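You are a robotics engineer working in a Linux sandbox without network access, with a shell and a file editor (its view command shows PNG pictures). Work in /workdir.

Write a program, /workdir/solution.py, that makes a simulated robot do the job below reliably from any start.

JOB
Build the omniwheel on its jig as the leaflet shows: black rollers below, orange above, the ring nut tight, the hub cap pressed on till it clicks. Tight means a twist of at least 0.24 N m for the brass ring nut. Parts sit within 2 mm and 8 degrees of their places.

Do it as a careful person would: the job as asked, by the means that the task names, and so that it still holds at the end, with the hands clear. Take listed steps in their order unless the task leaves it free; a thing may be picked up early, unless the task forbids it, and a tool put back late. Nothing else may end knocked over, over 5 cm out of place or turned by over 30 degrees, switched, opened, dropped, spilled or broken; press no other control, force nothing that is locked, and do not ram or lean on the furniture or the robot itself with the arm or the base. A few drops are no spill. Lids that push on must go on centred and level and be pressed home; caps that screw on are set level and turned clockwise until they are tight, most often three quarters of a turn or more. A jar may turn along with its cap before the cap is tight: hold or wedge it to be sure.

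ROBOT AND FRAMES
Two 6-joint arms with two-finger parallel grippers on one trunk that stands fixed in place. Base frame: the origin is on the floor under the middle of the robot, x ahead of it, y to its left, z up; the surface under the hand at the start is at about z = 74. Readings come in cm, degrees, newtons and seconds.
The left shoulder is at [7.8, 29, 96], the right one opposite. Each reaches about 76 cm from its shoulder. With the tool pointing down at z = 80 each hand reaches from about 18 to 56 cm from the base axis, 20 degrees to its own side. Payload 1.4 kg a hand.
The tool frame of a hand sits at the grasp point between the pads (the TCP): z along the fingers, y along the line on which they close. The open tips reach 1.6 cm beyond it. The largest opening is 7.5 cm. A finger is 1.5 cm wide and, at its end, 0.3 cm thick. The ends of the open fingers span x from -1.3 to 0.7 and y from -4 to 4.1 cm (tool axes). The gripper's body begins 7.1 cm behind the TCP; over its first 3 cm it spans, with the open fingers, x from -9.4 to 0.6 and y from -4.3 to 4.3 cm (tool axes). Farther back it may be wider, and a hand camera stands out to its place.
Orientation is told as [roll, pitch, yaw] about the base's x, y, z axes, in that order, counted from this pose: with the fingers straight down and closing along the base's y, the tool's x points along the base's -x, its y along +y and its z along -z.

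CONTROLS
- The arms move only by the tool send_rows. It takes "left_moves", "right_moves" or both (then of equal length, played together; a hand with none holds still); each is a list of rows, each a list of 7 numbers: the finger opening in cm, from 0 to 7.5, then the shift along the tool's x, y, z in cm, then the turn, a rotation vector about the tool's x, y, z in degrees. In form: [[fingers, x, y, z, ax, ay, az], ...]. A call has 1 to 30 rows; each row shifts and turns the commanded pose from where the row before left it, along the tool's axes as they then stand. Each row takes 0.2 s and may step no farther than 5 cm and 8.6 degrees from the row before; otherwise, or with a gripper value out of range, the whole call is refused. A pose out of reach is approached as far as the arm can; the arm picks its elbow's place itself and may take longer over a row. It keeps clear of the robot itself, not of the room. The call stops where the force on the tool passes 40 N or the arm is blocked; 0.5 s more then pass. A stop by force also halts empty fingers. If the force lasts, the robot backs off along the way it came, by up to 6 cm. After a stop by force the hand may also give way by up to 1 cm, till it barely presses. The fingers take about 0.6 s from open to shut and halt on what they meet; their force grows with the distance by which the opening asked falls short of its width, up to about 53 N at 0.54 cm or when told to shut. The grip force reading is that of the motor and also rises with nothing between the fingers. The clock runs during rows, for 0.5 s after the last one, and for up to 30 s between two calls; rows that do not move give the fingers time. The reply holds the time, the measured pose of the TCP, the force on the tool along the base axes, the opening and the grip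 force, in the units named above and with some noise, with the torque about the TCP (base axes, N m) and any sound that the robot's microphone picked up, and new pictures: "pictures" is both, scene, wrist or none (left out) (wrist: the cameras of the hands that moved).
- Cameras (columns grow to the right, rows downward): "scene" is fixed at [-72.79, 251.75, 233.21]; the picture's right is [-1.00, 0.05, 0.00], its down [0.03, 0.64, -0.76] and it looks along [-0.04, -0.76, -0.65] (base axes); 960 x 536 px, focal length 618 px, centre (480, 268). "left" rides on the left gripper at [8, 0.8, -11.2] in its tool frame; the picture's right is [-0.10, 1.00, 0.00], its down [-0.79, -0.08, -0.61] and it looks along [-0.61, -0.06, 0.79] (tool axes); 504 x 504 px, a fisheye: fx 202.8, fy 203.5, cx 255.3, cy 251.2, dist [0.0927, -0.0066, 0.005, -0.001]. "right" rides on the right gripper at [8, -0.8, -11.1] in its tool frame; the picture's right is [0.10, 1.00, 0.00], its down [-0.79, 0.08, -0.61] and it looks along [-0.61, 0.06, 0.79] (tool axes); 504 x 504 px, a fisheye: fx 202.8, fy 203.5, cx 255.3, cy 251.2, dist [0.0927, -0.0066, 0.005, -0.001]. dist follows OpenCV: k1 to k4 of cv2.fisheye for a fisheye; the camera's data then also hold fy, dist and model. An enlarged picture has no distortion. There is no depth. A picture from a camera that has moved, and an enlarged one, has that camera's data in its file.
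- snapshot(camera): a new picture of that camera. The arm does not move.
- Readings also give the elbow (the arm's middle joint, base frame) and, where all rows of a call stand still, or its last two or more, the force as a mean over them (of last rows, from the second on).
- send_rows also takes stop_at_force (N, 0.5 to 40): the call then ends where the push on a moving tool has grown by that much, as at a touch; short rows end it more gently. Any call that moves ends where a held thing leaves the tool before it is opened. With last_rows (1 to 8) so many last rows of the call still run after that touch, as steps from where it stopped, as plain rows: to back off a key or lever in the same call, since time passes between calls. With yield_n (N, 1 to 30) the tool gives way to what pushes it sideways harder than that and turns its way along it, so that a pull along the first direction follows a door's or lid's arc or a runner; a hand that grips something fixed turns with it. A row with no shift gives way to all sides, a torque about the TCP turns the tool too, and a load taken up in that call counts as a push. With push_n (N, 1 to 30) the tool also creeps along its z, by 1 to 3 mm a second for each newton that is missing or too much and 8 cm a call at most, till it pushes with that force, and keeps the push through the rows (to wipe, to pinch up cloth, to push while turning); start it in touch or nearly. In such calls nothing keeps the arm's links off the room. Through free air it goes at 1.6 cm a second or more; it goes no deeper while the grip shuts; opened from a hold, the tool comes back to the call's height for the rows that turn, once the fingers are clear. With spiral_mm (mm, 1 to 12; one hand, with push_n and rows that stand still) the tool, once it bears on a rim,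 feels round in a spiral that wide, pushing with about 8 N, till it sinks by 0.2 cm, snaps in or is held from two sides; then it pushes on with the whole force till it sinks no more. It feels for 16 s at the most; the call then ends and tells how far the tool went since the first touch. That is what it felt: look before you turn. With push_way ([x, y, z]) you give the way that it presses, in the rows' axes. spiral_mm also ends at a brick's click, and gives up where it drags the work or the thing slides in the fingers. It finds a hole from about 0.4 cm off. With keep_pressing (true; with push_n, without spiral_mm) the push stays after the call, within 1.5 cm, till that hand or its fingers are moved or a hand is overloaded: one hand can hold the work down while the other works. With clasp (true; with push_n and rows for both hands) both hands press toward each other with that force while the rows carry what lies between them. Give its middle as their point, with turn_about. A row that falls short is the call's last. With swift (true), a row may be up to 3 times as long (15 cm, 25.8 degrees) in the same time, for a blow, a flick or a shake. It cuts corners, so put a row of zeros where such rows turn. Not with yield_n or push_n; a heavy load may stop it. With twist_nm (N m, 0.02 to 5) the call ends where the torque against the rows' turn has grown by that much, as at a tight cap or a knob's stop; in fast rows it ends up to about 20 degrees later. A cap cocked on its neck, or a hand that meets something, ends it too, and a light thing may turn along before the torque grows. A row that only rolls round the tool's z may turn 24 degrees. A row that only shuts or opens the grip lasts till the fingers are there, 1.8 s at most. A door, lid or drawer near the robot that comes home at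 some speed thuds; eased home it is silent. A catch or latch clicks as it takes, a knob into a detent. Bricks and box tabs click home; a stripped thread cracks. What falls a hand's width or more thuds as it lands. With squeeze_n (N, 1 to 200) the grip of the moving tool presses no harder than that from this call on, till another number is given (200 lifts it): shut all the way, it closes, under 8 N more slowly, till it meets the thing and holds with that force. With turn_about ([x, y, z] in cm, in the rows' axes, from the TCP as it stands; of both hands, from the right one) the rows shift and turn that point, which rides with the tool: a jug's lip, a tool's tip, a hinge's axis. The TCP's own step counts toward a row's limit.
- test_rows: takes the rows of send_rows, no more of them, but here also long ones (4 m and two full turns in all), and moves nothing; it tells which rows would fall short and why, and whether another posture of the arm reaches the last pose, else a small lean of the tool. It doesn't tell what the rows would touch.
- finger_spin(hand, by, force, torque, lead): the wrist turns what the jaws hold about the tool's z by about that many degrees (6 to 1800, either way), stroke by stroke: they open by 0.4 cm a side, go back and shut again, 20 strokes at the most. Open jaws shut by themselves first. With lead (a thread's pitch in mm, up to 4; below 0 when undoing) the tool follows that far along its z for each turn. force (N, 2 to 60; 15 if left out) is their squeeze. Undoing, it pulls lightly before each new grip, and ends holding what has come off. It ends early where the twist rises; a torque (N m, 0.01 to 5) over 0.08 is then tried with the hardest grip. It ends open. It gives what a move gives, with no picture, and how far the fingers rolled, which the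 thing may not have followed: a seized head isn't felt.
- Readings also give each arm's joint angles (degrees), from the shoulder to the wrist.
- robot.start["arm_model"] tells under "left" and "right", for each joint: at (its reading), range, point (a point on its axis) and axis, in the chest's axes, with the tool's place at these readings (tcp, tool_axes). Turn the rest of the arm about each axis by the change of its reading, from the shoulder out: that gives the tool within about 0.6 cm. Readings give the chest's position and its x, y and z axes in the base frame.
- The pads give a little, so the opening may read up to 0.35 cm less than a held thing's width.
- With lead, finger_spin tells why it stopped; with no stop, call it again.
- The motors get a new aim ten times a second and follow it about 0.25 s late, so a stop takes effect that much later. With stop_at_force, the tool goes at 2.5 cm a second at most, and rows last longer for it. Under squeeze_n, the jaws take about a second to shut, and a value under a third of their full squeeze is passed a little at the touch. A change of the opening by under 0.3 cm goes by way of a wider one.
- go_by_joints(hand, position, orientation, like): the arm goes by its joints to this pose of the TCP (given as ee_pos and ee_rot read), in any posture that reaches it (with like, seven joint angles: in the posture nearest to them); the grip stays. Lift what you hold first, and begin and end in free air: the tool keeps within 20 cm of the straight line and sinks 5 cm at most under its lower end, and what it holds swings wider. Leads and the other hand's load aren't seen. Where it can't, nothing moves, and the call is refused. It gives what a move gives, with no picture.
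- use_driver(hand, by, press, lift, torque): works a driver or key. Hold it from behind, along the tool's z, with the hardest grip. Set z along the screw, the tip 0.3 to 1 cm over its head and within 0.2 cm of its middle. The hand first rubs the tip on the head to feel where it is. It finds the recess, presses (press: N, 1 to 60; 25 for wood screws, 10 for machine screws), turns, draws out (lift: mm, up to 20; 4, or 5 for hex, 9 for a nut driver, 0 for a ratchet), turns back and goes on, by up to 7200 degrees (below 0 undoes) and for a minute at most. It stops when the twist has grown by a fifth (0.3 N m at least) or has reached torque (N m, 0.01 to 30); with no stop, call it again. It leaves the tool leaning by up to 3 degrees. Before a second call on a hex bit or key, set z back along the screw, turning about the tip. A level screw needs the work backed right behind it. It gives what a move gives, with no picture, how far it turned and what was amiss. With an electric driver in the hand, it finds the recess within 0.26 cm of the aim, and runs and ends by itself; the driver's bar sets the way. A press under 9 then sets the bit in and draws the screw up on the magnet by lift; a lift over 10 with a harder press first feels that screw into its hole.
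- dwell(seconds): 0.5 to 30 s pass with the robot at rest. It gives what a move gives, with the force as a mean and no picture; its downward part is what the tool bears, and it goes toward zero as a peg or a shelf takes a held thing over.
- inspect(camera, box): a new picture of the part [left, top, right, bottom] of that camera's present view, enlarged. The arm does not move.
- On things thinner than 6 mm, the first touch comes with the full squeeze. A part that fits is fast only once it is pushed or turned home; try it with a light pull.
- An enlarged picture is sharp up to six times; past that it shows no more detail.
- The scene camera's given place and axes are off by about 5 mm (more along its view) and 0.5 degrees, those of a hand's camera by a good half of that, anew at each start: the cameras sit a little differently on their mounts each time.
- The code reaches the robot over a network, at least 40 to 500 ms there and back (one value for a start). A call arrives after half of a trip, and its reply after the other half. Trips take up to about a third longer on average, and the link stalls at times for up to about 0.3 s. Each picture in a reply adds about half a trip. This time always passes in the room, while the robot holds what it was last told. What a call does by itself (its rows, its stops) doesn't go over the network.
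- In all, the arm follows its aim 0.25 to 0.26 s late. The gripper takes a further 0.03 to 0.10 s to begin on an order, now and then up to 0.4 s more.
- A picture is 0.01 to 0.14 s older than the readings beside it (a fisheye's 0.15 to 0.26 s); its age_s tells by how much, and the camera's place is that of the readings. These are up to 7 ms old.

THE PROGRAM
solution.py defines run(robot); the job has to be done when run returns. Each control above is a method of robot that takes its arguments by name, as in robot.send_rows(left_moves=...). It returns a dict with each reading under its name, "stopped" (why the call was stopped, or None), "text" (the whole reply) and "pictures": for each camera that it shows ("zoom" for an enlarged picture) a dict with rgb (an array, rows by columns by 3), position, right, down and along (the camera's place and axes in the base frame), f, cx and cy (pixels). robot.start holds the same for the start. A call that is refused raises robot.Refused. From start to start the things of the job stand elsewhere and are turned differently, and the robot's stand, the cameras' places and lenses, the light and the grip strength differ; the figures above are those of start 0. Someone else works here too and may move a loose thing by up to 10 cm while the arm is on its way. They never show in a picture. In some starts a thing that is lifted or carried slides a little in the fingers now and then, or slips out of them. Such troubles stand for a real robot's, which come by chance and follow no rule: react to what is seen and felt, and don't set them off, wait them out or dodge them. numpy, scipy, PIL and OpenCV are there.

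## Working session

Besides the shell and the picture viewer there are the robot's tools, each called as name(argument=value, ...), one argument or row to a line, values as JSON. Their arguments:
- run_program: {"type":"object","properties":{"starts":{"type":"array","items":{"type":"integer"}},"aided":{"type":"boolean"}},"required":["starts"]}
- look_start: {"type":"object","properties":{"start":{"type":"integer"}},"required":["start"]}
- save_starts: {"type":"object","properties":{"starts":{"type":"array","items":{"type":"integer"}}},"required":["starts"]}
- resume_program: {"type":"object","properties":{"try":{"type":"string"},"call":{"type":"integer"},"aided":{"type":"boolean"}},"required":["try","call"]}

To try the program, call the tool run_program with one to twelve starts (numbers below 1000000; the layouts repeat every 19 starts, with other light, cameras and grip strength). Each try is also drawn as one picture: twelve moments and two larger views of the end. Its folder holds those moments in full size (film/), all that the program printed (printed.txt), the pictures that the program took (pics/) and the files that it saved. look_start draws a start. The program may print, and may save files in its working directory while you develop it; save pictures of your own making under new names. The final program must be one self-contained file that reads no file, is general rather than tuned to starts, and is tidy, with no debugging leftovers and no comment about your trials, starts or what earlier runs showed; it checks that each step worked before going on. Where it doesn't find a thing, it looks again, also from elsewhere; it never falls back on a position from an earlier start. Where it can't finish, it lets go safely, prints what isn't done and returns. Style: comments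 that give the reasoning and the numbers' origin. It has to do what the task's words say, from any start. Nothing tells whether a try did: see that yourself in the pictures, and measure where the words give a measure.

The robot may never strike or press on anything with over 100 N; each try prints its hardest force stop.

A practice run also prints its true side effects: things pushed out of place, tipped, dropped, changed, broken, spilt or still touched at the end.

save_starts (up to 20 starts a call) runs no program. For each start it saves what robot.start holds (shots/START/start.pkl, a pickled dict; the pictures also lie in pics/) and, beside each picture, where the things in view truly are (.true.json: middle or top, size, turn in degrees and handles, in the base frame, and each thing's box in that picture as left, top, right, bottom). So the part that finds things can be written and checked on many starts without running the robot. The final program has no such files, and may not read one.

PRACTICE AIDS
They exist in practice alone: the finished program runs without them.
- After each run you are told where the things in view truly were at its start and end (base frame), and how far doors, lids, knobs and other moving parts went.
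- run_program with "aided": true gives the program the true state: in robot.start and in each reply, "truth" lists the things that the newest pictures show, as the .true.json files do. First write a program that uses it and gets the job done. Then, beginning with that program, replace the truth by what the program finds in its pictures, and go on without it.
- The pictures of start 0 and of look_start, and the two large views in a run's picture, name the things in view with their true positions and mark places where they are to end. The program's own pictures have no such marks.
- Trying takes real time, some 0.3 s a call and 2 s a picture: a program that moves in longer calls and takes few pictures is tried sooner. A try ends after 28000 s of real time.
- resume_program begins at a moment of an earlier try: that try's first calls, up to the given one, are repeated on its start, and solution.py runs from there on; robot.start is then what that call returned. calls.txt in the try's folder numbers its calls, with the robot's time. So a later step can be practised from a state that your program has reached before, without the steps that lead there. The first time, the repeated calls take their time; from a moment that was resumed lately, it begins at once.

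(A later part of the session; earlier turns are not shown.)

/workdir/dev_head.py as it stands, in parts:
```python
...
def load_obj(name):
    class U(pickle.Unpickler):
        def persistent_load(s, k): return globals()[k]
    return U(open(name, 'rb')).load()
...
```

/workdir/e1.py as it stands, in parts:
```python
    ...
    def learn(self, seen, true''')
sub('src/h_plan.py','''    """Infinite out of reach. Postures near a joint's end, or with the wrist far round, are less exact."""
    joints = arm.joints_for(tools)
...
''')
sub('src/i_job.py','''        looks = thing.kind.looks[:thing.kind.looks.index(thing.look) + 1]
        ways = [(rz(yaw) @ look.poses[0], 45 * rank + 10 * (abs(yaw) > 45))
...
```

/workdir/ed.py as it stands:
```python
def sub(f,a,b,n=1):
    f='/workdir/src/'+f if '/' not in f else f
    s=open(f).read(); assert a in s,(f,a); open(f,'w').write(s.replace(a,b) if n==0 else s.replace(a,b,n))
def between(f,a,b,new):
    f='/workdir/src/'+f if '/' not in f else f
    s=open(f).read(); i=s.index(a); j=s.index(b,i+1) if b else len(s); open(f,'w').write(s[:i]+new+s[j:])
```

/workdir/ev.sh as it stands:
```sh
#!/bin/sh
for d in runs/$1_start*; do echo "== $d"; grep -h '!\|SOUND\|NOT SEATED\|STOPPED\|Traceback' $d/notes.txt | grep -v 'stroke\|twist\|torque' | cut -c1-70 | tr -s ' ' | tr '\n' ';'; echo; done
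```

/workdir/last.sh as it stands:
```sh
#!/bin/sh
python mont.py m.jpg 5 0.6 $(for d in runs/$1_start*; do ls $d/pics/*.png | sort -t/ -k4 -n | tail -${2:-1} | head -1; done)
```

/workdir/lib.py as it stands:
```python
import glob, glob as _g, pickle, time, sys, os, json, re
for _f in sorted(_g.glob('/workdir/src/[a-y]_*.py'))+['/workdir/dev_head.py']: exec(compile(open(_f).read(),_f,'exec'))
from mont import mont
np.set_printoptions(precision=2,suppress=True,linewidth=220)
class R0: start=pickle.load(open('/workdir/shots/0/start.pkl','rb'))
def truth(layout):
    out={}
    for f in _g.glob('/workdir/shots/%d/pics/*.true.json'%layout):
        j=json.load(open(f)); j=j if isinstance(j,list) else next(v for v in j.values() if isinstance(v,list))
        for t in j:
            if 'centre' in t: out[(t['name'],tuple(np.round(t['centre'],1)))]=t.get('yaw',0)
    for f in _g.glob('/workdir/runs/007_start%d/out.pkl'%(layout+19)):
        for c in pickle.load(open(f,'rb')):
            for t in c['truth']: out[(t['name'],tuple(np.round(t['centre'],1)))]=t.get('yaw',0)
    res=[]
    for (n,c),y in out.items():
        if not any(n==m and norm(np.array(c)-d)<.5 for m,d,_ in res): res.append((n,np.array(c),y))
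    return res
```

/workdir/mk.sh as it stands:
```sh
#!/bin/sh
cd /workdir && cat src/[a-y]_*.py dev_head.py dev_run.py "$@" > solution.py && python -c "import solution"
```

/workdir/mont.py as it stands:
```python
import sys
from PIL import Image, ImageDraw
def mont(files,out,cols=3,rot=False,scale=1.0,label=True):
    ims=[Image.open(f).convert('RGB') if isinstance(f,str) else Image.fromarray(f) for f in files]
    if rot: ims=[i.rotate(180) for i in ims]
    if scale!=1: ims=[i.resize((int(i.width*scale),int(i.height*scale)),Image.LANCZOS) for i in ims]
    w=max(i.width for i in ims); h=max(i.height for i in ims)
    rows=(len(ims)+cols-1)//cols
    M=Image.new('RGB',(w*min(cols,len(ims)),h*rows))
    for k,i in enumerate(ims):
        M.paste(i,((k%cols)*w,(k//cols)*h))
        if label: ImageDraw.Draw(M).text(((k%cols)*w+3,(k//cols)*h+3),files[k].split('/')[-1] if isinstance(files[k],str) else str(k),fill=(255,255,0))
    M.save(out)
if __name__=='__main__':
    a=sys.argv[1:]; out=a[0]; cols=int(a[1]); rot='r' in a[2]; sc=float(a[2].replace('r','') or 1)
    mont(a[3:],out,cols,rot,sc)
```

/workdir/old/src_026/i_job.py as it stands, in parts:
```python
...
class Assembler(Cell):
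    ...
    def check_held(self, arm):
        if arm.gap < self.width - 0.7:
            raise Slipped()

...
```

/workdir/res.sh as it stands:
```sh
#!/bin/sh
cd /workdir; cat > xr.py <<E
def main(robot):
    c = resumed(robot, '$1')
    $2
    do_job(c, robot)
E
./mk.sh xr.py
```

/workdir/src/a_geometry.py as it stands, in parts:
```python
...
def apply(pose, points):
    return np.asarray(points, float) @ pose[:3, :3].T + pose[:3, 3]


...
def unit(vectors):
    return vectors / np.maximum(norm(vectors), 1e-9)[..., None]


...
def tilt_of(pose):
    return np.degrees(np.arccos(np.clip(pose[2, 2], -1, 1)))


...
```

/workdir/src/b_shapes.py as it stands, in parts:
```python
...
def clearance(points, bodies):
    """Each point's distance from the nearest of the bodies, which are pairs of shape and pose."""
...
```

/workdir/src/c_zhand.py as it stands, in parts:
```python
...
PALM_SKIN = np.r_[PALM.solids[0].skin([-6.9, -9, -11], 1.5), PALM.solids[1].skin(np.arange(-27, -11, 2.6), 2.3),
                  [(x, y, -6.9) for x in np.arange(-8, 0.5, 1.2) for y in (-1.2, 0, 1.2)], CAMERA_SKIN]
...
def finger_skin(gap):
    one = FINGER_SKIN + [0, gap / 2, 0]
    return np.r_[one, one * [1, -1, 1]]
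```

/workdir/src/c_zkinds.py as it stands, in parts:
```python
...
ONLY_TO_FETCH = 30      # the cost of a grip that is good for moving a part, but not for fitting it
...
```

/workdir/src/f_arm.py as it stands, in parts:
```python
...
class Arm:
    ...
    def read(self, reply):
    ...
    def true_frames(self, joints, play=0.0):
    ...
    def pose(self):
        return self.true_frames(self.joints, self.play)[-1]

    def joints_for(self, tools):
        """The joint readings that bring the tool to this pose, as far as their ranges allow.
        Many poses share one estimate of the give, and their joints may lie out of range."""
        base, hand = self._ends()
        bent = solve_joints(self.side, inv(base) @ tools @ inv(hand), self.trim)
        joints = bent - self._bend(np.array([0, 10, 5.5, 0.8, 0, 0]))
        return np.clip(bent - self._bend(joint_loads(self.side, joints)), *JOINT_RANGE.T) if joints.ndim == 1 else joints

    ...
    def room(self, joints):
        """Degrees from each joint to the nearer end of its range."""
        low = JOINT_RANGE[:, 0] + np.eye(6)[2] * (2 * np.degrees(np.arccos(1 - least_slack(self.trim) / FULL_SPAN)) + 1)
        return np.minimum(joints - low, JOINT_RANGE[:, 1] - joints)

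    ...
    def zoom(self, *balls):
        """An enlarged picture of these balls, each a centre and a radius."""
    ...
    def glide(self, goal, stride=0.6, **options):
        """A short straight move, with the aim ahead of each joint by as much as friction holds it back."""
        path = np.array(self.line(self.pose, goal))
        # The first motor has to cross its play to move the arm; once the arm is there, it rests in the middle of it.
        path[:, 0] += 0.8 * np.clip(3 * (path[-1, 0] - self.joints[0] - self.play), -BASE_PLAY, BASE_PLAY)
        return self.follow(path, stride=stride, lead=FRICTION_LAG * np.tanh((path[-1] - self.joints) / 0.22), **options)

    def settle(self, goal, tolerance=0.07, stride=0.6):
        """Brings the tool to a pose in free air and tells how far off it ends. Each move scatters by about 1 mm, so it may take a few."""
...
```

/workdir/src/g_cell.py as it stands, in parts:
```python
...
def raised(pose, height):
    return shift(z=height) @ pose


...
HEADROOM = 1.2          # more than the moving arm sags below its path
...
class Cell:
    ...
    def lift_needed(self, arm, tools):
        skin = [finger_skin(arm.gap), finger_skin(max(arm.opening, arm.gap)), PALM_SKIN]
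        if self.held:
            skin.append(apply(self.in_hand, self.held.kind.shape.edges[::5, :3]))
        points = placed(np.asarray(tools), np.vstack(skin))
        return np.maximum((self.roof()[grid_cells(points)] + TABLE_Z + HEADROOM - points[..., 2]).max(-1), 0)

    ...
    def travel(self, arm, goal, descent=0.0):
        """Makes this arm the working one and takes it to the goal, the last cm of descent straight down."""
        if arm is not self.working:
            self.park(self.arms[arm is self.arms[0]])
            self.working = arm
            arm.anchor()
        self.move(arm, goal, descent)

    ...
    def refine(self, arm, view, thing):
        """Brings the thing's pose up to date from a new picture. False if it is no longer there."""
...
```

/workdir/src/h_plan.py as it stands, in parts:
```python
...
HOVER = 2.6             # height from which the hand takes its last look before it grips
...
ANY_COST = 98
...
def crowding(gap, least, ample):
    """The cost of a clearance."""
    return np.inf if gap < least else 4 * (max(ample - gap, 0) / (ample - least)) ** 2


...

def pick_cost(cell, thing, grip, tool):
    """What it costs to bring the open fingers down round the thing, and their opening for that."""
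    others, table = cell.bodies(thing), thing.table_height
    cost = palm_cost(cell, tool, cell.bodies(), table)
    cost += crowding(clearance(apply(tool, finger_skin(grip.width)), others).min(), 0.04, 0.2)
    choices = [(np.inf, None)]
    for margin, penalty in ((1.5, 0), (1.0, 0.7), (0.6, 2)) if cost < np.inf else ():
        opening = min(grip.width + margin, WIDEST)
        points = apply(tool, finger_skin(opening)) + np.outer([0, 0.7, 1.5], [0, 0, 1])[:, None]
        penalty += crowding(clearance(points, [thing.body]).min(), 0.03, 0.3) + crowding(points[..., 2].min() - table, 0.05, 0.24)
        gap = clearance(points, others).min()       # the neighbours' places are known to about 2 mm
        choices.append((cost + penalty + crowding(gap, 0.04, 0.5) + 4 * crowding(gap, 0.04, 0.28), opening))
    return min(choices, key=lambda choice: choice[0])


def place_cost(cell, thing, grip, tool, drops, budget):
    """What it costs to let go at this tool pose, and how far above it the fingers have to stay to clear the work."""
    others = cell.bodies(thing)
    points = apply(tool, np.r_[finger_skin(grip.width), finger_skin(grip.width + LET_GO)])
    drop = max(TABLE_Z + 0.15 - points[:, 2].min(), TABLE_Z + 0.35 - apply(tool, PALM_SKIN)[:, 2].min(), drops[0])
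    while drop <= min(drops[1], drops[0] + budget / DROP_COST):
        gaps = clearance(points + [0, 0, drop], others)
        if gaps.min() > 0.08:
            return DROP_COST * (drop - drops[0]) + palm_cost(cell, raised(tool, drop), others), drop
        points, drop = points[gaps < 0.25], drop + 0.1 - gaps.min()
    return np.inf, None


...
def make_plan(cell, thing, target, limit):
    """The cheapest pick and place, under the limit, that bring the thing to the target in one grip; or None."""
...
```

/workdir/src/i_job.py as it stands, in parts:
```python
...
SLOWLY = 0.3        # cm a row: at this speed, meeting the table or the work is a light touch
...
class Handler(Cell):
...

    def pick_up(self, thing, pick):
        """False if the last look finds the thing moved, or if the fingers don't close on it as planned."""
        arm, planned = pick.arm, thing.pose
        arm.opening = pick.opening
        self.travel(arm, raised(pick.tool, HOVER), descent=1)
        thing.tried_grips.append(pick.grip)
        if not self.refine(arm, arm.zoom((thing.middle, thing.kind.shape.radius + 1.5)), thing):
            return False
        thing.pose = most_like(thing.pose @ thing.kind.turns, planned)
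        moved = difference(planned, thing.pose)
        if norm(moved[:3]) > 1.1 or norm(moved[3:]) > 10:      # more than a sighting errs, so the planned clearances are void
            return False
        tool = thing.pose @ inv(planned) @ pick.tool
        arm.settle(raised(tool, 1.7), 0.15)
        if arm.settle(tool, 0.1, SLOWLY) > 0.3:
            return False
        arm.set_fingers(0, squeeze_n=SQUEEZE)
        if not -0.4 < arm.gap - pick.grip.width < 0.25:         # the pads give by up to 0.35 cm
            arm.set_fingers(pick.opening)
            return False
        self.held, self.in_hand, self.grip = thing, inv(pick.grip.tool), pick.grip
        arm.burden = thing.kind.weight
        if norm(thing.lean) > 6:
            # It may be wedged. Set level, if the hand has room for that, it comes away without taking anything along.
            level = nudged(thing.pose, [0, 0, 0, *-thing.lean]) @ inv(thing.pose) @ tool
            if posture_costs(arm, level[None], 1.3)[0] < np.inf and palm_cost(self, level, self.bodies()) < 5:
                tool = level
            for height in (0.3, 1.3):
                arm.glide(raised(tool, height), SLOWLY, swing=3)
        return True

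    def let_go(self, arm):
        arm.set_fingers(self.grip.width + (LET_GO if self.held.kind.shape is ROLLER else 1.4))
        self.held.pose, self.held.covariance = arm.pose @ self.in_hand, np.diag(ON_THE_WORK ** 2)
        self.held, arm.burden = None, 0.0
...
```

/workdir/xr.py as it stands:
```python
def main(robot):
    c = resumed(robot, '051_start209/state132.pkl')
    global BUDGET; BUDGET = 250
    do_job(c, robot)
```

```bash
cd /workdir; ./ev.sh 054 | cut -c1-900; ./last.sh 054; grep -n -B6 -A3 "STOPPED" runs/054_start247/notes.txt | grep -v "work True\|held True" | cut -c1-220 | head -70
```

```text
== runs/054_start204
[84 112] !survey lacks;[118 172] !nopick;[684 1277] SOUND heard snap;
== runs/054_start205
[88 124] !survey lacks;[789 1453] SOUND heard snap;
== runs/054_start206
[76 95] !survey lacks;[326 521] !lineup none;[328 524] !lineup none;[328 524] !NOT INSERTED;[527 879] !doubt orange roller 5 0.52 0.59 [ 0.29 -0.25 -0.32 -0.02 -0;[527 879] !right_wheel;[794 1418] SOUND heard snap;
== runs/054_start207
[75 112] !survey lacks;[738 1446] SOUND heard snap;
== runs/054_start208
[79 109] !survey lacks;[709 1360] SOUND heard snap;
== runs/054_start211
[87 131] !survey lacks;[95 149] !nopick;[115 189] !nopick;[362 642] !lineup none;[567 1016] !nopick;[789 1498] SOUND heard snap;
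== runs/054_start213
[79 125] !survey lacks;[125 218] !nopick;[336 645] !nopick;[344 664] STOPPED stopped in row 14 (left hand): the held thing lef;[344 664] !SLIPPED [38.12 6.74 77.71] 0.0;[819 1673] SOUND heard snap;
== runs/054_start216
[81 113] !survey lacks;[196 323] !nopick;[532 935] !NOT INSERTED;[753 1411] SOUND heard snap;
== runs/054_start221
[79 128] !survey lacks;[269 497] !nopick;[315 592] !doubt black roller 5 0.1 0.47 [ 0.14 -0.04 0.57 -0.19 19.3;[315 592] !right_wheel;[322 606] !doubt black roller 5 0.17 0.21 [-0.06 -0.31 0.38 0.01 3.;[322 606] NOT SEATED black roller;[813 1667] SOUND heard snap;
== runs/054_start222
[77 109] !survey lacks;[292 524] !nopick;[719 1432] SOUND heard snap;
== runs/054_start228
[74 100] !survey lacks;[117 179] STOPPED stopped in row 10 (left hand): the held thing lef;[117 179] !SLIPPED [47.19 19.45 81.15] 3.89;[486 872] !NOT INSERTED;[750 1462] SOUND heard snap;
== runs/054_start247
[83 111] !survey lacks;[139 204] STOPPED stopped in row 13 (left hand): the held thing lef;[139 204] !SLIPPED [42.48 18.66 80.64] 3.66;[370 617] STOPPED stopped in row 10 (left hand): the held thing lef;[370 617] !SLIPPED [40.36 14.45 85.71] 3.88;[388 642] STOPPED stopped in row 10 (left hand): the held thing lef;[388 642] !SLIPPED [41.27 13.58 87.77] 3.93;[433 715] STOPPED stopped in row 9 (left hand): the force on the to;[434 718] STOPPED stopped in row 11 (left hand): the force on the t;[434 718] !nopick;[440 730] STOPPED stopped in row 9 (left hand): the force on the to;[441 733] STOPPED stopped in row 10 (left hand): the force on the t;[441 733] !nopick;[609 1046] STOPPED stopped in row 17 (left hand): the force on the ;[609 1046] !nopick;[647 1113] !doubt orange roller 5 0.21 0.57 [ 0.12 0. 0.56 0.05 2;[647 1113] !right_wheel;[654 1126] !doubt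 orange roller 5 0.13 0.36 [ 0.08 -0.02
99-[133 192]  refine white disc left True sup 0.64 moved [ 0.02  0.01 -0.18 -0.1  -0.02 -0.07] at [59.15 25.36 74.06]
100-[134 194]     glide [ 0.15  0.35 -1.47] err [-0.15 -0.07  0.  ] rot 0.43 F [-2.   0.5  0.1] Tz 0.01
101-[135 195]     glide [ 0.15  0.07 -0.  ] err [-0.14 -0.02  0.01] rot 0.28 F [-0.5  1.   0.4] Tz -0.01
102-[136 198]     glide [ 0.14  0.02 -1.71] err [ 0.08 -0.05  0.22] rot 0.15 F [ 9.6 -0.6 -1.4] Tz -0.06
103-[137 199]     glide [-0.08  0.05 -0.22] err [-0.02 -0.02  0.06] rot 0.06 F [-3.3  0.9  0.4] Tz -0.02
104-[138 201]    fingers 0 -> 5.68 15.6
105:[139 204]    STOPPED stopped in row 13 (left hand): the held thing left the tool; the commanded pose is now the measured one
106-[139 204] !SLIPPED [42.48 18.66 80.64] 3.66
107-[140 206]    fingers 7.11 -> 7.12 0.1
108-[141 208]     glide [-0.41  0.14  1.22] err [ 0.23 -0.1   0.11] rot 0.59 F [-1.3  0.7  1.2] Tz -0.06
--
377-[363 605] PLAN white disc [32.47 18.06 74.24] left w 5.71 open 7.21 drop 0.0 p10/r-0 p10/r0 seat 0 [0.   0.   4.45] 0.5s
378-[365 607]  refine white disc left True sup 0.62 moved [-0.15  0.08 -0.07  0.07  0.17 -0.03] at [32.31 18.15 74.17]
379-[366 609]     glide [-0.23  0.12 -1.08] err [-0.14  0.03 -0.19] rot 0.45 F [ 0.7  0.  -0.5] Tz -0.01
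380-[367 610]     glide [ 0.14 -0.03  0.19] err [-0.06 -0.02 -0.06] rot 0.24 F [-3.   1.9  0.4] Tz 0.03
381-[368 613]     glide [ 0.06  0.02 -1.64] err [-0.01  0.03 -0.09] rot 0.08 F [ 3.7 -1.4 -1.9] Tz 0.0
382-[369 615]    fingers 0 -> 5.68 16.5
383:[370 617]    STOPPED stopped in row 10 (left hand): the held thing left the tool; the commanded pose is now the measured one
384-[370 617] !SLIPPED [40.36 14.45 85.71] 3.88
385-[371 619]    fingers 7.11 -> 7.04 0.0
386-[372 620]     glide [-0.19  0.14  1.28] err [-0.2   0.03 -0.25] rot 0.1 F [ 1.4 -0.8  0.4] Tz -0.01
--
392-[382 630]  refine white disc left True sup 0.65 moved [-0.04  0.08 -0.04 -0.17  0.14 -0.18] at [34.77 16.67 74.21]
393-[383 632]     glide [ 0.1   0.35 -1.23] err [-0.16 -0.09  0.03] rot 0.46 F [-3.3  1.1  1. ] Tz -0.04
394-[384 634]     glide [ 0.16  0.09 -0.03] err [-0.03 -0.1   0.07] rot 0.16 F [ 0.3 -0.5 -0.2] Tz 0.02
395-[385 636]     glide [ 0.03  0.1  -1.77] err [-0.14 -0.08 -0.19] rot 0.34 F [-2.2  0.4 -1.2] Tz -0.03
396-[386 637]     glide [0.14 0.08 0.19] err [ 0.04 -0.09  0.05] rot 0.13 F [ 0.2  0.  -0.2] Tz 0.01
397-[387 639]    fingers 0 -> 5.64 16.6
398:[388 642]    STOPPED stopped in row 10 (left hand): the held thing left the tool; the commanded pose is now the measured one
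399-[388 642] !SLIPPED [41.27 13.58 87.77] 3.93
400-[389 644]    fingers 7.11 -> 7.11 0.0
401-[390 646]     glide [-0.37  0.25  1.22] err [-0.21  0.01 -0.12] rot 0.1 F [-2.9  1.4 -0.6] Tz 0.02
--
438-[423 696]  refine orange roller left False sup 0.22 moved [0. 0. 0. 0. 0. 0.] at [38.41 10.68 75.11]
439-[428 704]  measure orange roller left [41.   9.5 74.8] [41.09  9.3  75.02] tilt 0.15 sup 0.71 col 0.96
440-[430 707]  refine orange roller left True sup 0.7 moved [-0.16 -0.13 -0.    0.18 -0.06 -0.13] at [40.93  9.17 75.02]
441-[430 707] PLAN orange roller [40.93  9.17 75.02] left w 3.2 open 4.7 drop 0.73 p48/r0 p-0/r0 seat 2 [-4.   -0.17  6.32] 6.2s
442-[432 712]  measure orange roller left [40.93  9.17 74.02] [40.82  9.53 75.04] tilt 0.54 sup 0.47 col 0.96
443-[432 712]  refine orange roller left True sup 0.54 moved [-0.03  0.3  -0.02 -0.06  0.02  0.02] at [40.9   9.47 75.  ]
444:[433 715]    STOPPED stopped in row 9 (left hand): the force on the tool passed its limit at 44 N (the readings are from after the stop); the commanded pose is now the measured one
445-[433 715]     glide [-0.6   0.06 -3.4 ] err [ 0.62 -0.02  3.7 ] rot 5.37 F [-1.7  0.   2.6] Tz 0.07
446:[434 718]    STOPPED stopped in row 11 (left hand): the force on the tool passed its limit at 45 N (the readings are from after the stop); the commanded pose is now the measured one
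447-[434 718]     glide [-0.62  0.02 -5.4 ] err [ 0.6  -0.    5.33] rot 6.7 F [-1.9 -0.6  2.4] Tz 0.11
448-[434 718] !nopick
449-[437 721]  refine orange roller left True sup 0.7 moved [ 0.05 -0.21  0.16  0.24 -0.09  0.5 ] at [40.95  9.26 75.16]
450-[437 721] PLAN orange roller [40.95  9.26 75.16] left w 3.2 open 4.7 drop 0.73 p48/r0 p-0/r0 seat 2 [-4.   -0.17  6.32] 6.1s
451-[439 726]  measure orange roller left [40.95  9.26 74.16] [40.8   9.51 75.08] tilt 0.47 sup 0.46 col 0.96
452-[439 726]  refine orange roller left True sup 0.49 moved [-0.09  0.2  -0.11 -0.2   0.07  0.07] at [40.86  9.46 75.05]
453:[440 730]    STOPPED stopped in row 9 (left hand): the force on the tool passed its limit at 43 N (the readings are from after the stop); the commanded pose is now the measured one
454-[440 730]     glide [-0.44  0.1  -3.22] err [ 0.44 -0.09  3.35] rot 5.45 F [-3.3  0.5  3.6] Tz 0.12
455:[441 733]    STOPPED stopped in row 10 (left hand): the force on the tool passed its limit at 44 N (the readings are from after the stop); the commanded pose is now the measured one
456-[441 733]     glide [-0.44  0.09 -5.05] err [ 0.49 -0.13  5.07] rot 6.76 F [-2.  -0.4  2.5] Tz 0.13
457-[441 733] !nopick
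458-[446 741]  refine orange roller right True sup 0.79 moved [ 0.01 -0.03 -0.01 -0.09  0.1  -0.13] at [ 34.33 -15.23  75.  ]
--
654-[605 1032]  refine orange roller left True sup 0.7 moved [ 0.27 -0.29  0.16  0.17 -0.06  0.04] at [41.13  9.16 75.21]
655-[605 1032] PLAN orange roller [41.13  9.16 75.21] NONE 4.9s
656-[605 1032] PLAN orange roller [41.13  9.16 75.21] left w 3.2 open 4.2 drop 0.0 p48/r0 p-6/r-0 seat 3 [-11.62  -9.58   1.  ] 3.9s
657-[607 1039]  measure orange roller left [41.13  9.16 74.21] [40.76  9.49 75.08] tilt 0.48 sup 0.44 col 0.96
658-[607 1039]  refine orange roller left True sup 0.48 moved [-0.37  0.33 -0.13  0.27 -0.08  2.27] at [40.76  9.49 75.08]
659-[608 1042]     glide [-0.73  0.02 -3.27] err [ 0.78 -0.04  3.07] rot 5.9 F [-22.7   5.1  25.9] Tz 0.56
660:[609 1046]    STOPPED stopped in row 17 (left hand): the force on the tool passed its limit at 44 N (the readings are from after the stop); the commanded pose is now the measured one
661-[609 1046]     glide [-0.78  0.04 -4.77] err [ 0.86 -0.01  5.1 ] rot 8.39 F [-3.5  0.1  3.2] Tz 0.1
662-[609 1046] !nopick
663-[612 1049]  refine orange roller left True sup 0.67 moved [ 0.17 -0.25  0.07  0.04 -0.02 -1.2 ] at [40.93  9.25 75.16]
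--
874-[792 1469]     glide [-0.07  0.11  0.25] err [-0.16  0.09 -0.27] rot 0.34 F [ 1.7  0.1 -0.1] Tz -0.03
875-[793 1470]     glide [ 0.16 -0.09  0.27] err [-0.16  0.05 -0.22] rot 0.31 F [ 2.2 -1.1  1.3] Tz 0.0
876-[794 1471]     glide [ 0.16 -0.05  0.22] err [-0.08  0.05 -0.18] rot 0.22 F [-4.4  2.6  0.1] Tz -0.04
877-[795 1472]     glide [ 0.08 -0.05  0.18] err [ 0.   -0.01  0.03] rot 0.13 F [0.  0.3 1.1] Tz 0.0
```

View /workdir/m.jpg

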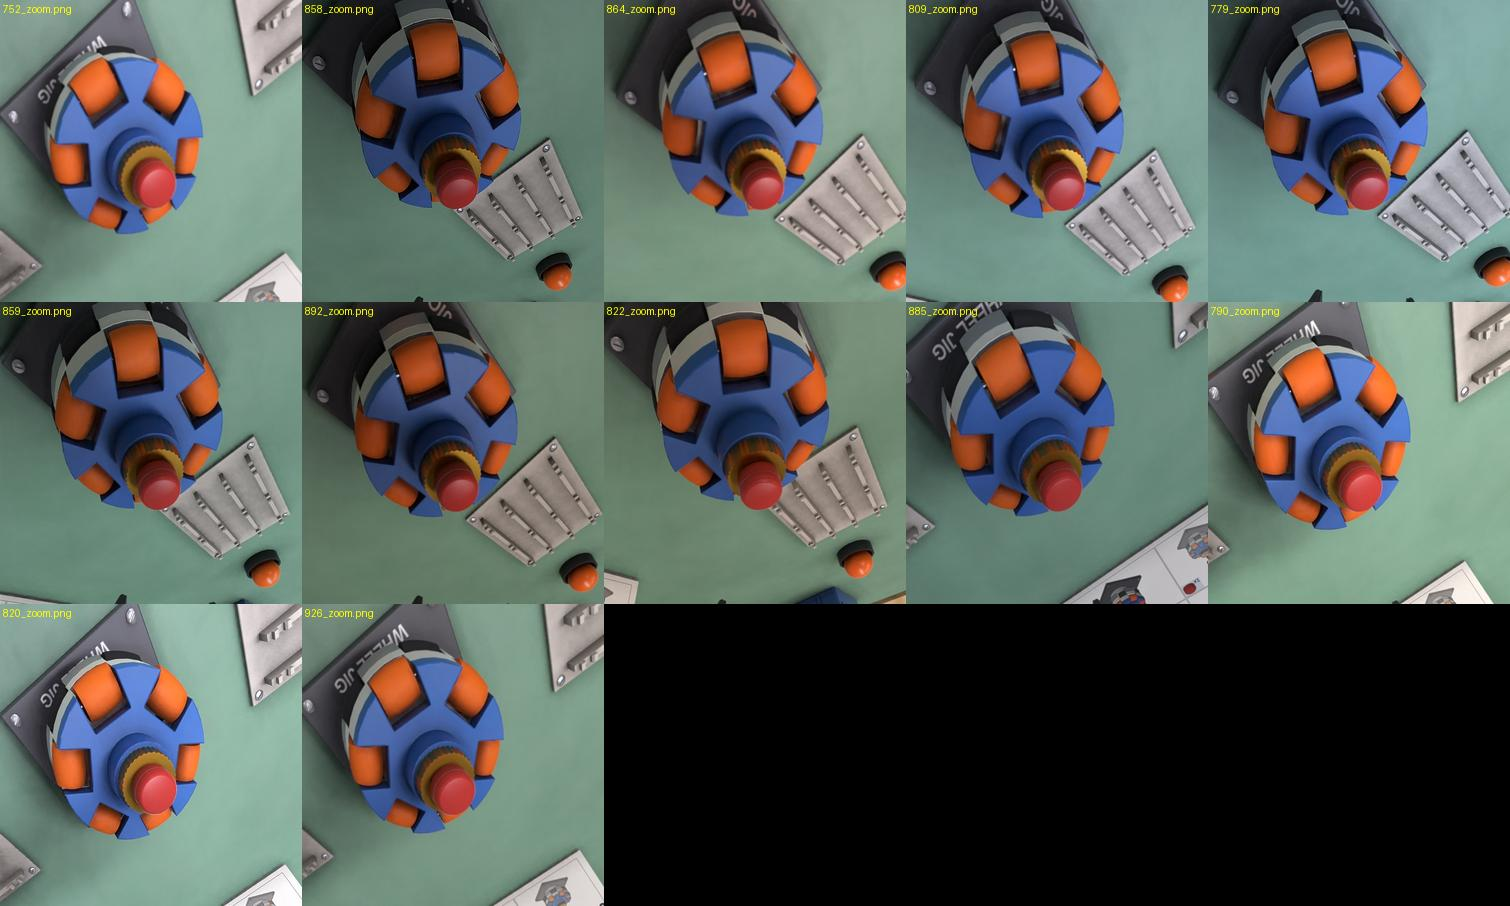

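```bash
cd /workdir && cat > t44.py <<'E'
from lib import *
NOTES=open('/dev/null','w')
c,thing,target=load_obj('runs/054_start247/plan430.pkl')
p=make_plan(c,thing,target,24)
pick=p[0]; T=pick.tool; print(T, pick.grip.tool); arm=pick.arm
print('joints',arm.joints_for(T), arm.room(arm.joints_for(T)))
print(arm.true_frames(arm.joints_for(T))[:,:3,3])
P=apply(T,PALM_SKIN); print('palm lowest',P[P[:,2].argmin()]); 
F=apply(T,finger_skin(pick.opening))
for h in (0,1,2,3,4,5,6,7):
    print(h,[(t.kind.name,round(float(clearance(P+[0,0,h],[t.body]).min()),2),round(float(clearance(F+[0,0,h],[t.body]).min()),2)) for t in c.things if clearance(np.r_[P,F]+[0,0,h],[t.body]).min()<1.4])
E
python t44.py; grep -n "^43[0-4] " runs/054_start247/calls.txt; ls runs/054_start247/o43*; python mont.py m.jpg 2 1 runs/054_start247/o430_refine.jpg runs/054_start247/o432_refine.jpg
```

```text
[[-0.63  0.32  0.7  40.18]
 [ 0.21  0.95 -0.24  9.42]
 [-0.74  0.   -0.67 76.  ]
 [ 0.    0.    0.    1.  ]] [[-0.   -1.    0.    0.  ]
 [-1.    0.    0.    0.2 ]
 [ 0.    0.   -1.    1.25]
 [ 0.    0.    0.    1.  ]]
joints [ 33.35  31.94 138.47 -37.58  99.23  11.02] [ 36.65  86.06  36.53  50.42  78.77 106.98]
[[  4.59  28.71  96.45]
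 [  6.3   27.67  96.48]
 [ 18.28  20.2  118.78]
 [ 26.74  15.19  95.55]
 [ 31.36  12.4   90.49]
 [ 31.36  12.4   90.49]
 [ 40.18   9.42  76.  ]]
palm lowest [26.29 11.34 75.35]
0 [('jig', 1.5, 0.35), ('black roller', 1.5, 0.61), ('grey disc', 1.5, 0.67), ('white disc', 1.5, 0.82), ('orange roller', 1.5, 0.77)]
1 [('jig', 1.5, 0.81), ('black roller', 1.5, 0.47), ('grey disc', 1.5, 0.52), ('white disc', 1.5, 0.67), ('orange roller', 1.5, 0.81)]
2 [('black roller', 1.5, 0.39), ('grey disc', 1.5, 0.47), ('white disc', 1.5, 0.6)]
3 [('black roller', 1.5, 0.3), ('grey disc', 1.5, 0.47), ('white disc', 1.5, 0.47)]
4 [('black roller', 1.5, 0.81), ('grey disc', 1.5, 0.77), ('white disc', 1.5, 0.46)]
5 [('grey disc', 1.5, 1.22), ('white disc', 1.5, 0.46)]
6 [('white disc', 1.5, 0.63)]
7 [('white disc', 1.5, 1.1)]
430:430 707.1 s inspect
431:431 711.5 s send_rows
432:432 711.5 s inspect
433:433 714.9 s send_rows
434:434 717.7 s send_rows
runs/054_start247/o430_refine.jpg
runs/054_start247/o432_measure.jpg
runs/054_start247/o432_refine.jpg
runs/054_start247/o437_refine.jpg
runs/054_start247/o439_measure.jpg
runs/054_start247/o439_refine.jpg
```

View /workdir/m.jpg

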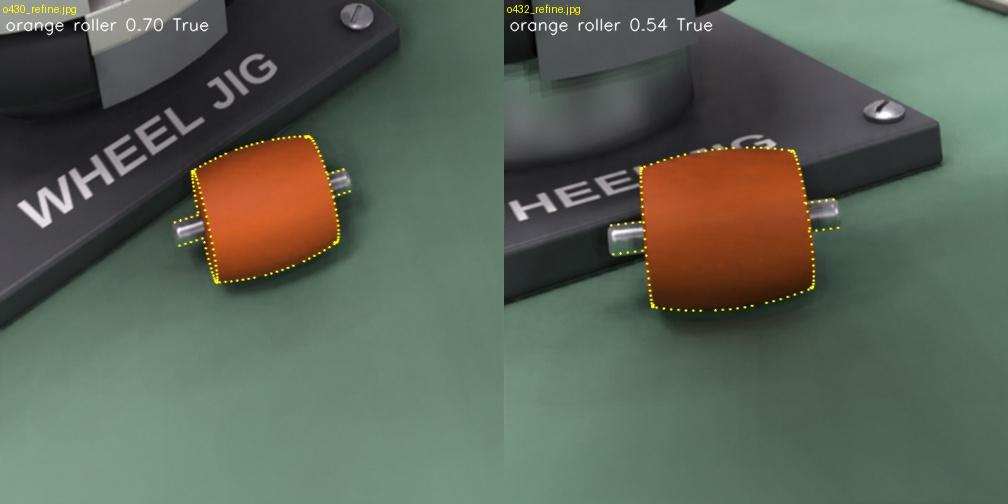

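```bash
cd /workdir && sed -n 1,45p dev_head.py; cat > t45.py <<'E'
from lib import *
NOTES=open('/dev/null','w')
L=pickle.load(open('runs/054_start247/log.pkl','rb'))
print(type(L),len(L), type(L[0]), [type(x) for x in L[0]] if not isinstance(L[0],dict) else L[0].keys())
E
python t45.py
```

```text
# ================================================================ development only
import pickle, time, traceback, sys, os
np.set_printoptions(precision=2, suppress=True, linewidth=200)
LOG = []; BUDGET = 1400
NOTES = open('notes.txt', 'w') if os.getcwd() != '/workdir' else sys.stdout
SPY = None
class Spy:
    def __init__(s, robot):
        global SPY
        s.r = robot; s.start = robot.start; s.Refused = robot.Refused; s.n = 0; s.clock = 0; s.wait = 0; SPY = s; s.t0 = time.time(); s.pic = 0
    def __getattr__(s, name):
        def call(**kw):
            if s.n >= BUDGET: raise RuntimeError('call budget used up')
            t = time.time(); r = getattr(s.r, name)(**kw); s.wait += time.time() - t; s.n += 1; s.clock = r.get('clock', s.clock)
            LOG.append(('call', s.n, name, kw, {k: v for k, v in r.items() if k != 'pictures'}))
            if r.get('stopped'): note('   STOPPED', r['stopped'])
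            if 'out of reach' in r['text']: note('!short')
            for k in r:
                if 'sound' in k or 'hear' in k: note('   SOUND', k, r[k])
            return r
        return call
def note(*a):
    print('[%d %.0f]' % (SPY.n, SPY.clock) if SPY else '', *[round(float(x), 2) if isinstance(x, (float, np.floating)) else x for x in a], file=NOTES, flush=True)
def dump():
    pickle.dump(LOG, open('log.pkl', 'wb'))
def _named(): return {k: v for k, v in globals().items() if isinstance(v, (Kind, Shape))}
def save_obj(obj, name):
    ids = {id(v): k for k, v in _named().items()}
    class P(pickle.Pickler):
        def persistent_id(s, o):
            if isinstance(o, Spy): return 'SPY'
            if isinstance(o, type) and globals().get(o.__name__) is o: return o.__name__
            return ids.get(id(o))
    with open(name, 'wb') as f: P(f).dump(obj)
def load_obj(name):
    class U(pickle.Unpickler):
        def persistent_load(s, k): return globals()[k]
    return U(open(name, 'rb')).load()
def _view_state(v):
    d = {k: x for k, x in v.__dict__.items() if k not in ('smooth', 'slope_x', 'slope_y')}; d['rgb'] = cv2.imencode('.png', v.rgb)[1]; return d
def _view_restore(v, d):
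    View.__init__(v, dict(rgb=cv2.imdecode(d['rgb'], 1), f=d['focal'][0], fy=d['focal'][1], cx=d['centre'][0] + .5, cy=d['centre'][1] + .5, dist=d['fisheye']), d['pose'], d['hand'])
View.__getstate__ = _view_state; View.__setstate__ = _view_restore
<class 'list'> 1160 <class 'tuple'> [<class 'str'>, <class 'int'>, <class 'str'>, <class 'dict'>, <class 'dict'>]
```

```bash
cd /workdir && cat > t45.py <<'E'
from lib import *
NOTES=open('/dev/null','w')
L={e[1]:e for e in pickle.load(open('runs/054_start247/log.pkl','rb')) if e[0]=='call'}
for pl,ns in (('430',(429,431,433,434)),('605',(604,606,608,609))):
  c,thing,target=load_obj('runs/054_start247/plan%s.pkl'%pl); arm=c.arms[0]
  for n in ns:
    r=L[n][4]; arm.read(r); T=arm.pose; F=np.array(r['left_wrist_force']); M=np.array(r['left_ft_torque'])*100
    print(n,len(L[n][3].get('left_moves',[])),T[:3,3],'tilt',round(180-tilt_of(T),1),'gap',arm.gap,'F',F,'M',M,'point',T[:3,3]+np.cross(F,M)/(F@F), 'tool',T[:3,:3].T@np.cross(F,M)/(F@F), T[:3,:3].T@unit(F))
    P=apply(T,PALM_SKIN); Fs=apply(T,finger_skin(arm.gap))
    print('    ',[(t.kind.name,round(float(clearance(P,[t.body]).min()),2),round(float(clearance(Fs,[t.body]).min()),2),finger_skin(arm.gap)[clearance(Fs,[t.body]).argmin()]) for t in c.things if clearance(np.r_[P,Fs],[t.body]).min()<1.4])
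E
python t45.py
```

```text
429 3 [41.74  8.19 84.33] tilt 25.4 gap 7.09 F [ 4.6 -2.2  0.8] M [3. 4. 6.] point [41.12  7.25 85.27] tool [-0.36 -1.13 -0.87] [-0.96  0.08  0.28]
     []
431 7 [40.74  9.65 81.1 ] tilt 50.5 gap 4.66 F [-21.2   6.3  25.9] M [ 53. -29.  56.] point [41.69 11.86 81.34] tool [-0.31  2.39  0.07] [-0.17  0.01 -0.98]
     [('black roller', 1.5, 1.22, array([0.6 , 2.61, 1.6 ])), ('grey disc', 1.5, 1.22, array([0.6 , 2.33, 1.6 ])), ('white disc', 1.5, 0.03, array([-0.62,  2.47,  1.6 ]))]
433 10 [40.76  9.71 81.38] tilt 52.6 gap 4.66 F [-1.7  0.   2.6] M [12.  4.  7.] point [39.69 14.17 80.67] tool [ 2.09  3.94 -1.32] [-0.35 -0.12 -0.93]
     [('white disc', 1.5, 0.19, array([-0.38,  2.33,  1.6 ]))]
434 21 [40.75  9.72 81.31] tilt 53.8 gap 4.66 F [-1.9 -0.6  2.4] M [12. -2. 11.] point [40.57 14.83 82.44] tool [ 0.23  4.9  -1.83] [-0.32 -0.32 -0.89]
     [('white disc', 1.5, 0.19, array([-0.38,  2.33,  1.6 ]))]
604 12 [41.37  8.14 84.33] tilt 20.1 gap 4.66 F [ 2.4 -2.   0.8] M [7. 5. 5.] point [40.02  7.52 86.83] tool [-0.06 -1.21 -2.64] [-0.98 -0.16  0.1 ]
     []
606 8 [40.71  9.68 81.04] tilt 50.1 gap 4.23 F [-16.7   7.1  20.9] M [ 33. -21.  42.] point [41.67 11.5  81.19] tool [-0.33  2.02  0.25] [-0.16  0.1  -0.98]
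     [('orange roller', 1.5, 0.35, array([-0.62,  2.12,  1.6 ])), ('black roller', 1.5, 1.26, array([0.6 , 2.39, 1.6 ])), ('grey disc', 1.5, 1.17, array([0.6 , 2.12, 1.6 ])), ('white disc', 1.5, 0.09, array([-0.62,  2.25,  1.6 ]))]
608 9 [40.78  9.66 80.84] tilt 53.3 gap 4.26 F [-22.7   5.1  25.9] M [ 49. -43.  56.] point [41.93 11.76 81.44] tool [-0.75  2.34  0.2 ] [-0.2   0.02 -0.98]
     [('orange roller', 1.5, 0.43, array([-0.62,  2.13,  1.6 ])), ('black roller', 1.5, 1.13, array([0.6 , 2.27, 1.6 ])), ('grey disc', 1.5, 1.06, array([0.6 , 2.13, 1.6 ])), ('white disc', 1.5, 0.09, array([-0.62,  2.13,  1.6 ]))]
609 24 [40.85  9.69 81.17] tilt 55.4 gap 4.22 F [-3.5  0.1  3.2] M [11. -6. 10.] point [41.75 12.81 82.05] tool [-0.64  3.3  -0.23] [-0.15 -0.1  -0.98]
     [('orange roller', 1.5, 0.49, array([-0.62,  2.11,  1.6 ])), ('black roller', 1.5, 1.38, array([0.6 , 2.25, 1.6 ])), ('white disc', 1.5, 0.18, array([-0.38,  2.11,  1.6 ]))]
```

```bash
cd /workdir && python - <<'E'
from ed import *
sub('src/i_job.py','''    def pick_up(self, thing, pick):
        """False if the last look finds the thing moved, or if the fingers don't close on it as planned."""
        arm, planned = pick.arm, thing.pose
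        arm.opening = pick.opening
        self.travel(arm, raised(pick.tool, HOVER), descent=1)
        thing.tried_grips.append(pick.grip)
        if not self.refine(arm, arm.zoom((thing.middle, thing.kind.shape.radius + 1.5)), thing):
            return False
''','''    def come_down(self, arm, goal, narrows):
        """Takes the hand to the goal. A swift move strays by some 5 mm, so through the last cm of narrows it sinks
        slowly and by stages. False if something holds it up."""
        self.travel(arm, raised(goal, narrows), descent=1)
        for height in np.linspace(narrows, 0, int(narrows / 1.5) + 2) if narrows else ():
            arm.glide(raised(goal, height))
            if arm.pose[2, 3] > goal[2, 3] + height + 0.6:
                return False
        return True

    def pick_up(self, thing, pick):
        """False if the last look finds the thing moved, or if the fingers don't get round it and close on it as planned."""
        arm, planned, hover = pick.arm, thing.pose, raised(pick.tool, HOVER)
        arm.opening = pick.opening
        thing.tried_grips.append(pick.grip)
        narrows = self.lift_needed(arm, hover)
        narrows *= narrows > HEADROOM       # less than that, and nothing stands as high as the hand
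        if not self.come_down(arm, hover, narrows):
            return False
        if not self.refine(arm, arm.zoom((thing.middle, thing.kind.shape.radius + 1.5)), thing):
            return False
''')
sub('src/i_job.py','''        arm.settle(raised(tool, 1.7), 0.15)
        if arm.settle(tool, 0.1, SLOWLY) > 0.3:
''','''        if arm.settle(raised(tool, 1.7), 0.15) > 0.6 or arm.settle(tool, 0.1, SLOWLY) > 0.3:
''')
sub('src/i_job.py','''                arm.glide(raised(tool, height), SLOWLY, swing=3)
        return True
''','''                arm.glide(raised(tool, height), SLOWLY, swing=3)
        if narrows:
            arm.glide(raised(tool, HOVER + narrows))
        self.check_held(arm)
        return True
''')
sub('src/h_plan.py','''        choices.append((cost + penalty + crowding(gap, 0.04, 0.5) + 4 * crowding(gap, 0.04, 0.28), opening))
''','''        penalty += crowding(gap, 0.04, 0.5) + 4 * crowding(gap, 0.04, 0.28)
        if penalty < np.inf:
            # Higher up, the fingers may have to pass the wheel's rim.
            way_down = points[0, ::2] + np.outer(np.arange(HOVER, 8, 1.2), [0, 0, 1])[:, None]
            penalty += min(2 * crowding(clearance(way_down, others).min(), 0.1, 0.7), ONLY_TO_FETCH)
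        choices.append((cost + penalty, opening))
''')
E
cat > t46.py <<'E'
from lib import *
NOTES=open('/dev/null','w')
import random
random.seed(1)
fs=sorted(glob.glob('runs/054_*/plan*.pkl')); fs=random.sample(fs,45)+['runs/054_start247/plan430.pkl','runs/054_start247/plan605.pkl']
new=pick_cost
src=open('old/src_054/h_plan.py').read(); a=src.index('def pick_cost'); exec(src[a:src.index('def place_cost')]); old=pick_cost
tt=[0,0]
for f in fs:
    c,thing,target=load_obj(f); out=[]
    for i,pick_cost in enumerate((old,new)):
        t=time.time(); p=make_plan(c,thing,target,24 if len(target.seats)<7 else ANY_COST); tt[i]+=time.time()-t
        out.append(p and (p[0].arm.name,p[0].grip.width,p[0].opening,round(180-tilt_of(p[0].tool)),p[1].seat))
    if p:
        p[0].arm.opening=p[0].opening; l=c.lift_needed(p[0].arm,raised(p[0].tool,HOVER))
    if out[0]!=out[1] or l>1.2: print(f,thing.kind.name,out if out[0]!=out[1] else '',round(float(l),1))
print(tt)
E
timeout 500 python t46.py | grep -v PLAN
```

```text
runs/054_start216/plan717.pkl hub cap  2.1
runs/054_start247/plan655.pkl orange roller  2.2
runs/054_start247/plan430.pkl orange roller  4.7
runs/054_start247/plan605.pkl orange roller  4.9
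[32.97763109207153, 32.84665632247925]
```

```bash
cd /workdir && ls runs/054_start247/state4*; ./res.sh 054_start247/state428.pkl "global BUDGET; BUDGET = 475"
```

```text
runs/054_start247/state422.pkl
runs/054_start247/state428.pkl
runs/054_start247/state434.pkl
runs/054_start247/state441.pkl
runs/054_start247/state468.pkl
runs/054_start247/state494.pkl
```

resume_program(
  try="054_start247",
  call=428,
)

```text
start 247: the program ran to its end; ended at 787 s after 47 calls; force stops 0; side effects: omni orange is still touched; picture: runs/055_start247/film.png
truly, at the start (base frame, cm): wheel hub middle [60.4, 8.2, 78.2], turned -154.0 degrees; grey lower disc middle [74.6, 32.0, 74.6], turned -1.0 degrees; white middle disc middle [60.3, 24.7, 75.1], turned 103.0 degrees; blue top disc middle [60.0, -1.3, 75.3], turned -87.0 degrees; black barrel roller middle [35.8, 6.2, 75.0], turned 169.0 degrees; black barrel roller middle [59.1, 36.0, 75.0], turned -117.0 degrees; black barrel roller middle [52.9, 11.5, 75.8], turned -1.0 degrees; black barrel roller middle [58.8, 15.4, 75.0], turned 119.0 degrees; black barrel roller middle [46.3, -0.6, 75.0], turned -13.0 degrees; black barrel roller middle [57.5, 41.9, 75.0], turned -35.0 degrees; orange barrel roller middle [70.1, -1.9, 75.0], turned -172.0 degrees; orange barrel roller middle [51.3, -28.9, 75.0], turned 74.0 degrees; orange barrel roller middle [57.0, -17.2, 75.0], turned -19.0 degrees; orange barrel roller middle [33.8, -14.8, 75.0], turned -138.0 degrees; orange barrel roller middle [59.0, -27.6, 75.0], turned 57.0 degrees; orange barrel roller middle [38.8, 10.9, 75.0], turned -120.0 degrees
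truly, at the end (base frame, cm): wheel hub middle [48.0, 10.0, 80.6], turned -150.0 degrees; grey lower disc middle [48.0, 9.9, 77.7], turned -30.0 degrees; white middle disc middle [48.0, 10.0, 79.5], turned 90.0 degrees; blue top disc middle [60.0, -1.3, 75.3], turned -87.0 degrees; black barrel roller middle [48.0, 13.9, 78.2], turned -179.0 degrees; black barrel roller middle [51.5, 8.0, 78.2], turned -120.0 degrees; black barrel roller middle [44.6, 7.9, 78.2], turned -60.0 degrees; black barrel roller middle [44.5, 11.9, 78.2], turned 60.0 degrees; black barrel roller middle [48.0, 6.0, 78.2], turned 0.0 degrees; orange barrel roller middle [51.3, -28.9, 75.0], turned 74.0 degrees; orange barrel roller middle [57.0, -17.2, 75.0], turned -19.0 degrees; orange barrel roller middle [45.9, 6.7, 81.7], turned 149.0 degrees; orange barrel roller middle [59.0, -27.6, 75.0], turned 57.0 degrees; orange barrel roller middle [43.9, 10.0, 80.4], turned -90.0 degrees; brass ring nut middle [50.1, -19.3, 74.4], turned -64.0 degrees; red hub cap middle [32.3, -4.6, 74.6], turned 111.0 degrees
^^^^^^^^^^^^^^^^^^^^^^^^^^^^^^^^^^^^^^^^^^^^^^
  File "solution.py", line 2263, in call
    if s.n >= BUDGET: raise RuntimeError('call budget used up')
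                      ^^^^^^^^^^^^^^^^^^^^^^^^^^^^^^^^^^^^^^^^^
RuntimeError: call budget used up
```

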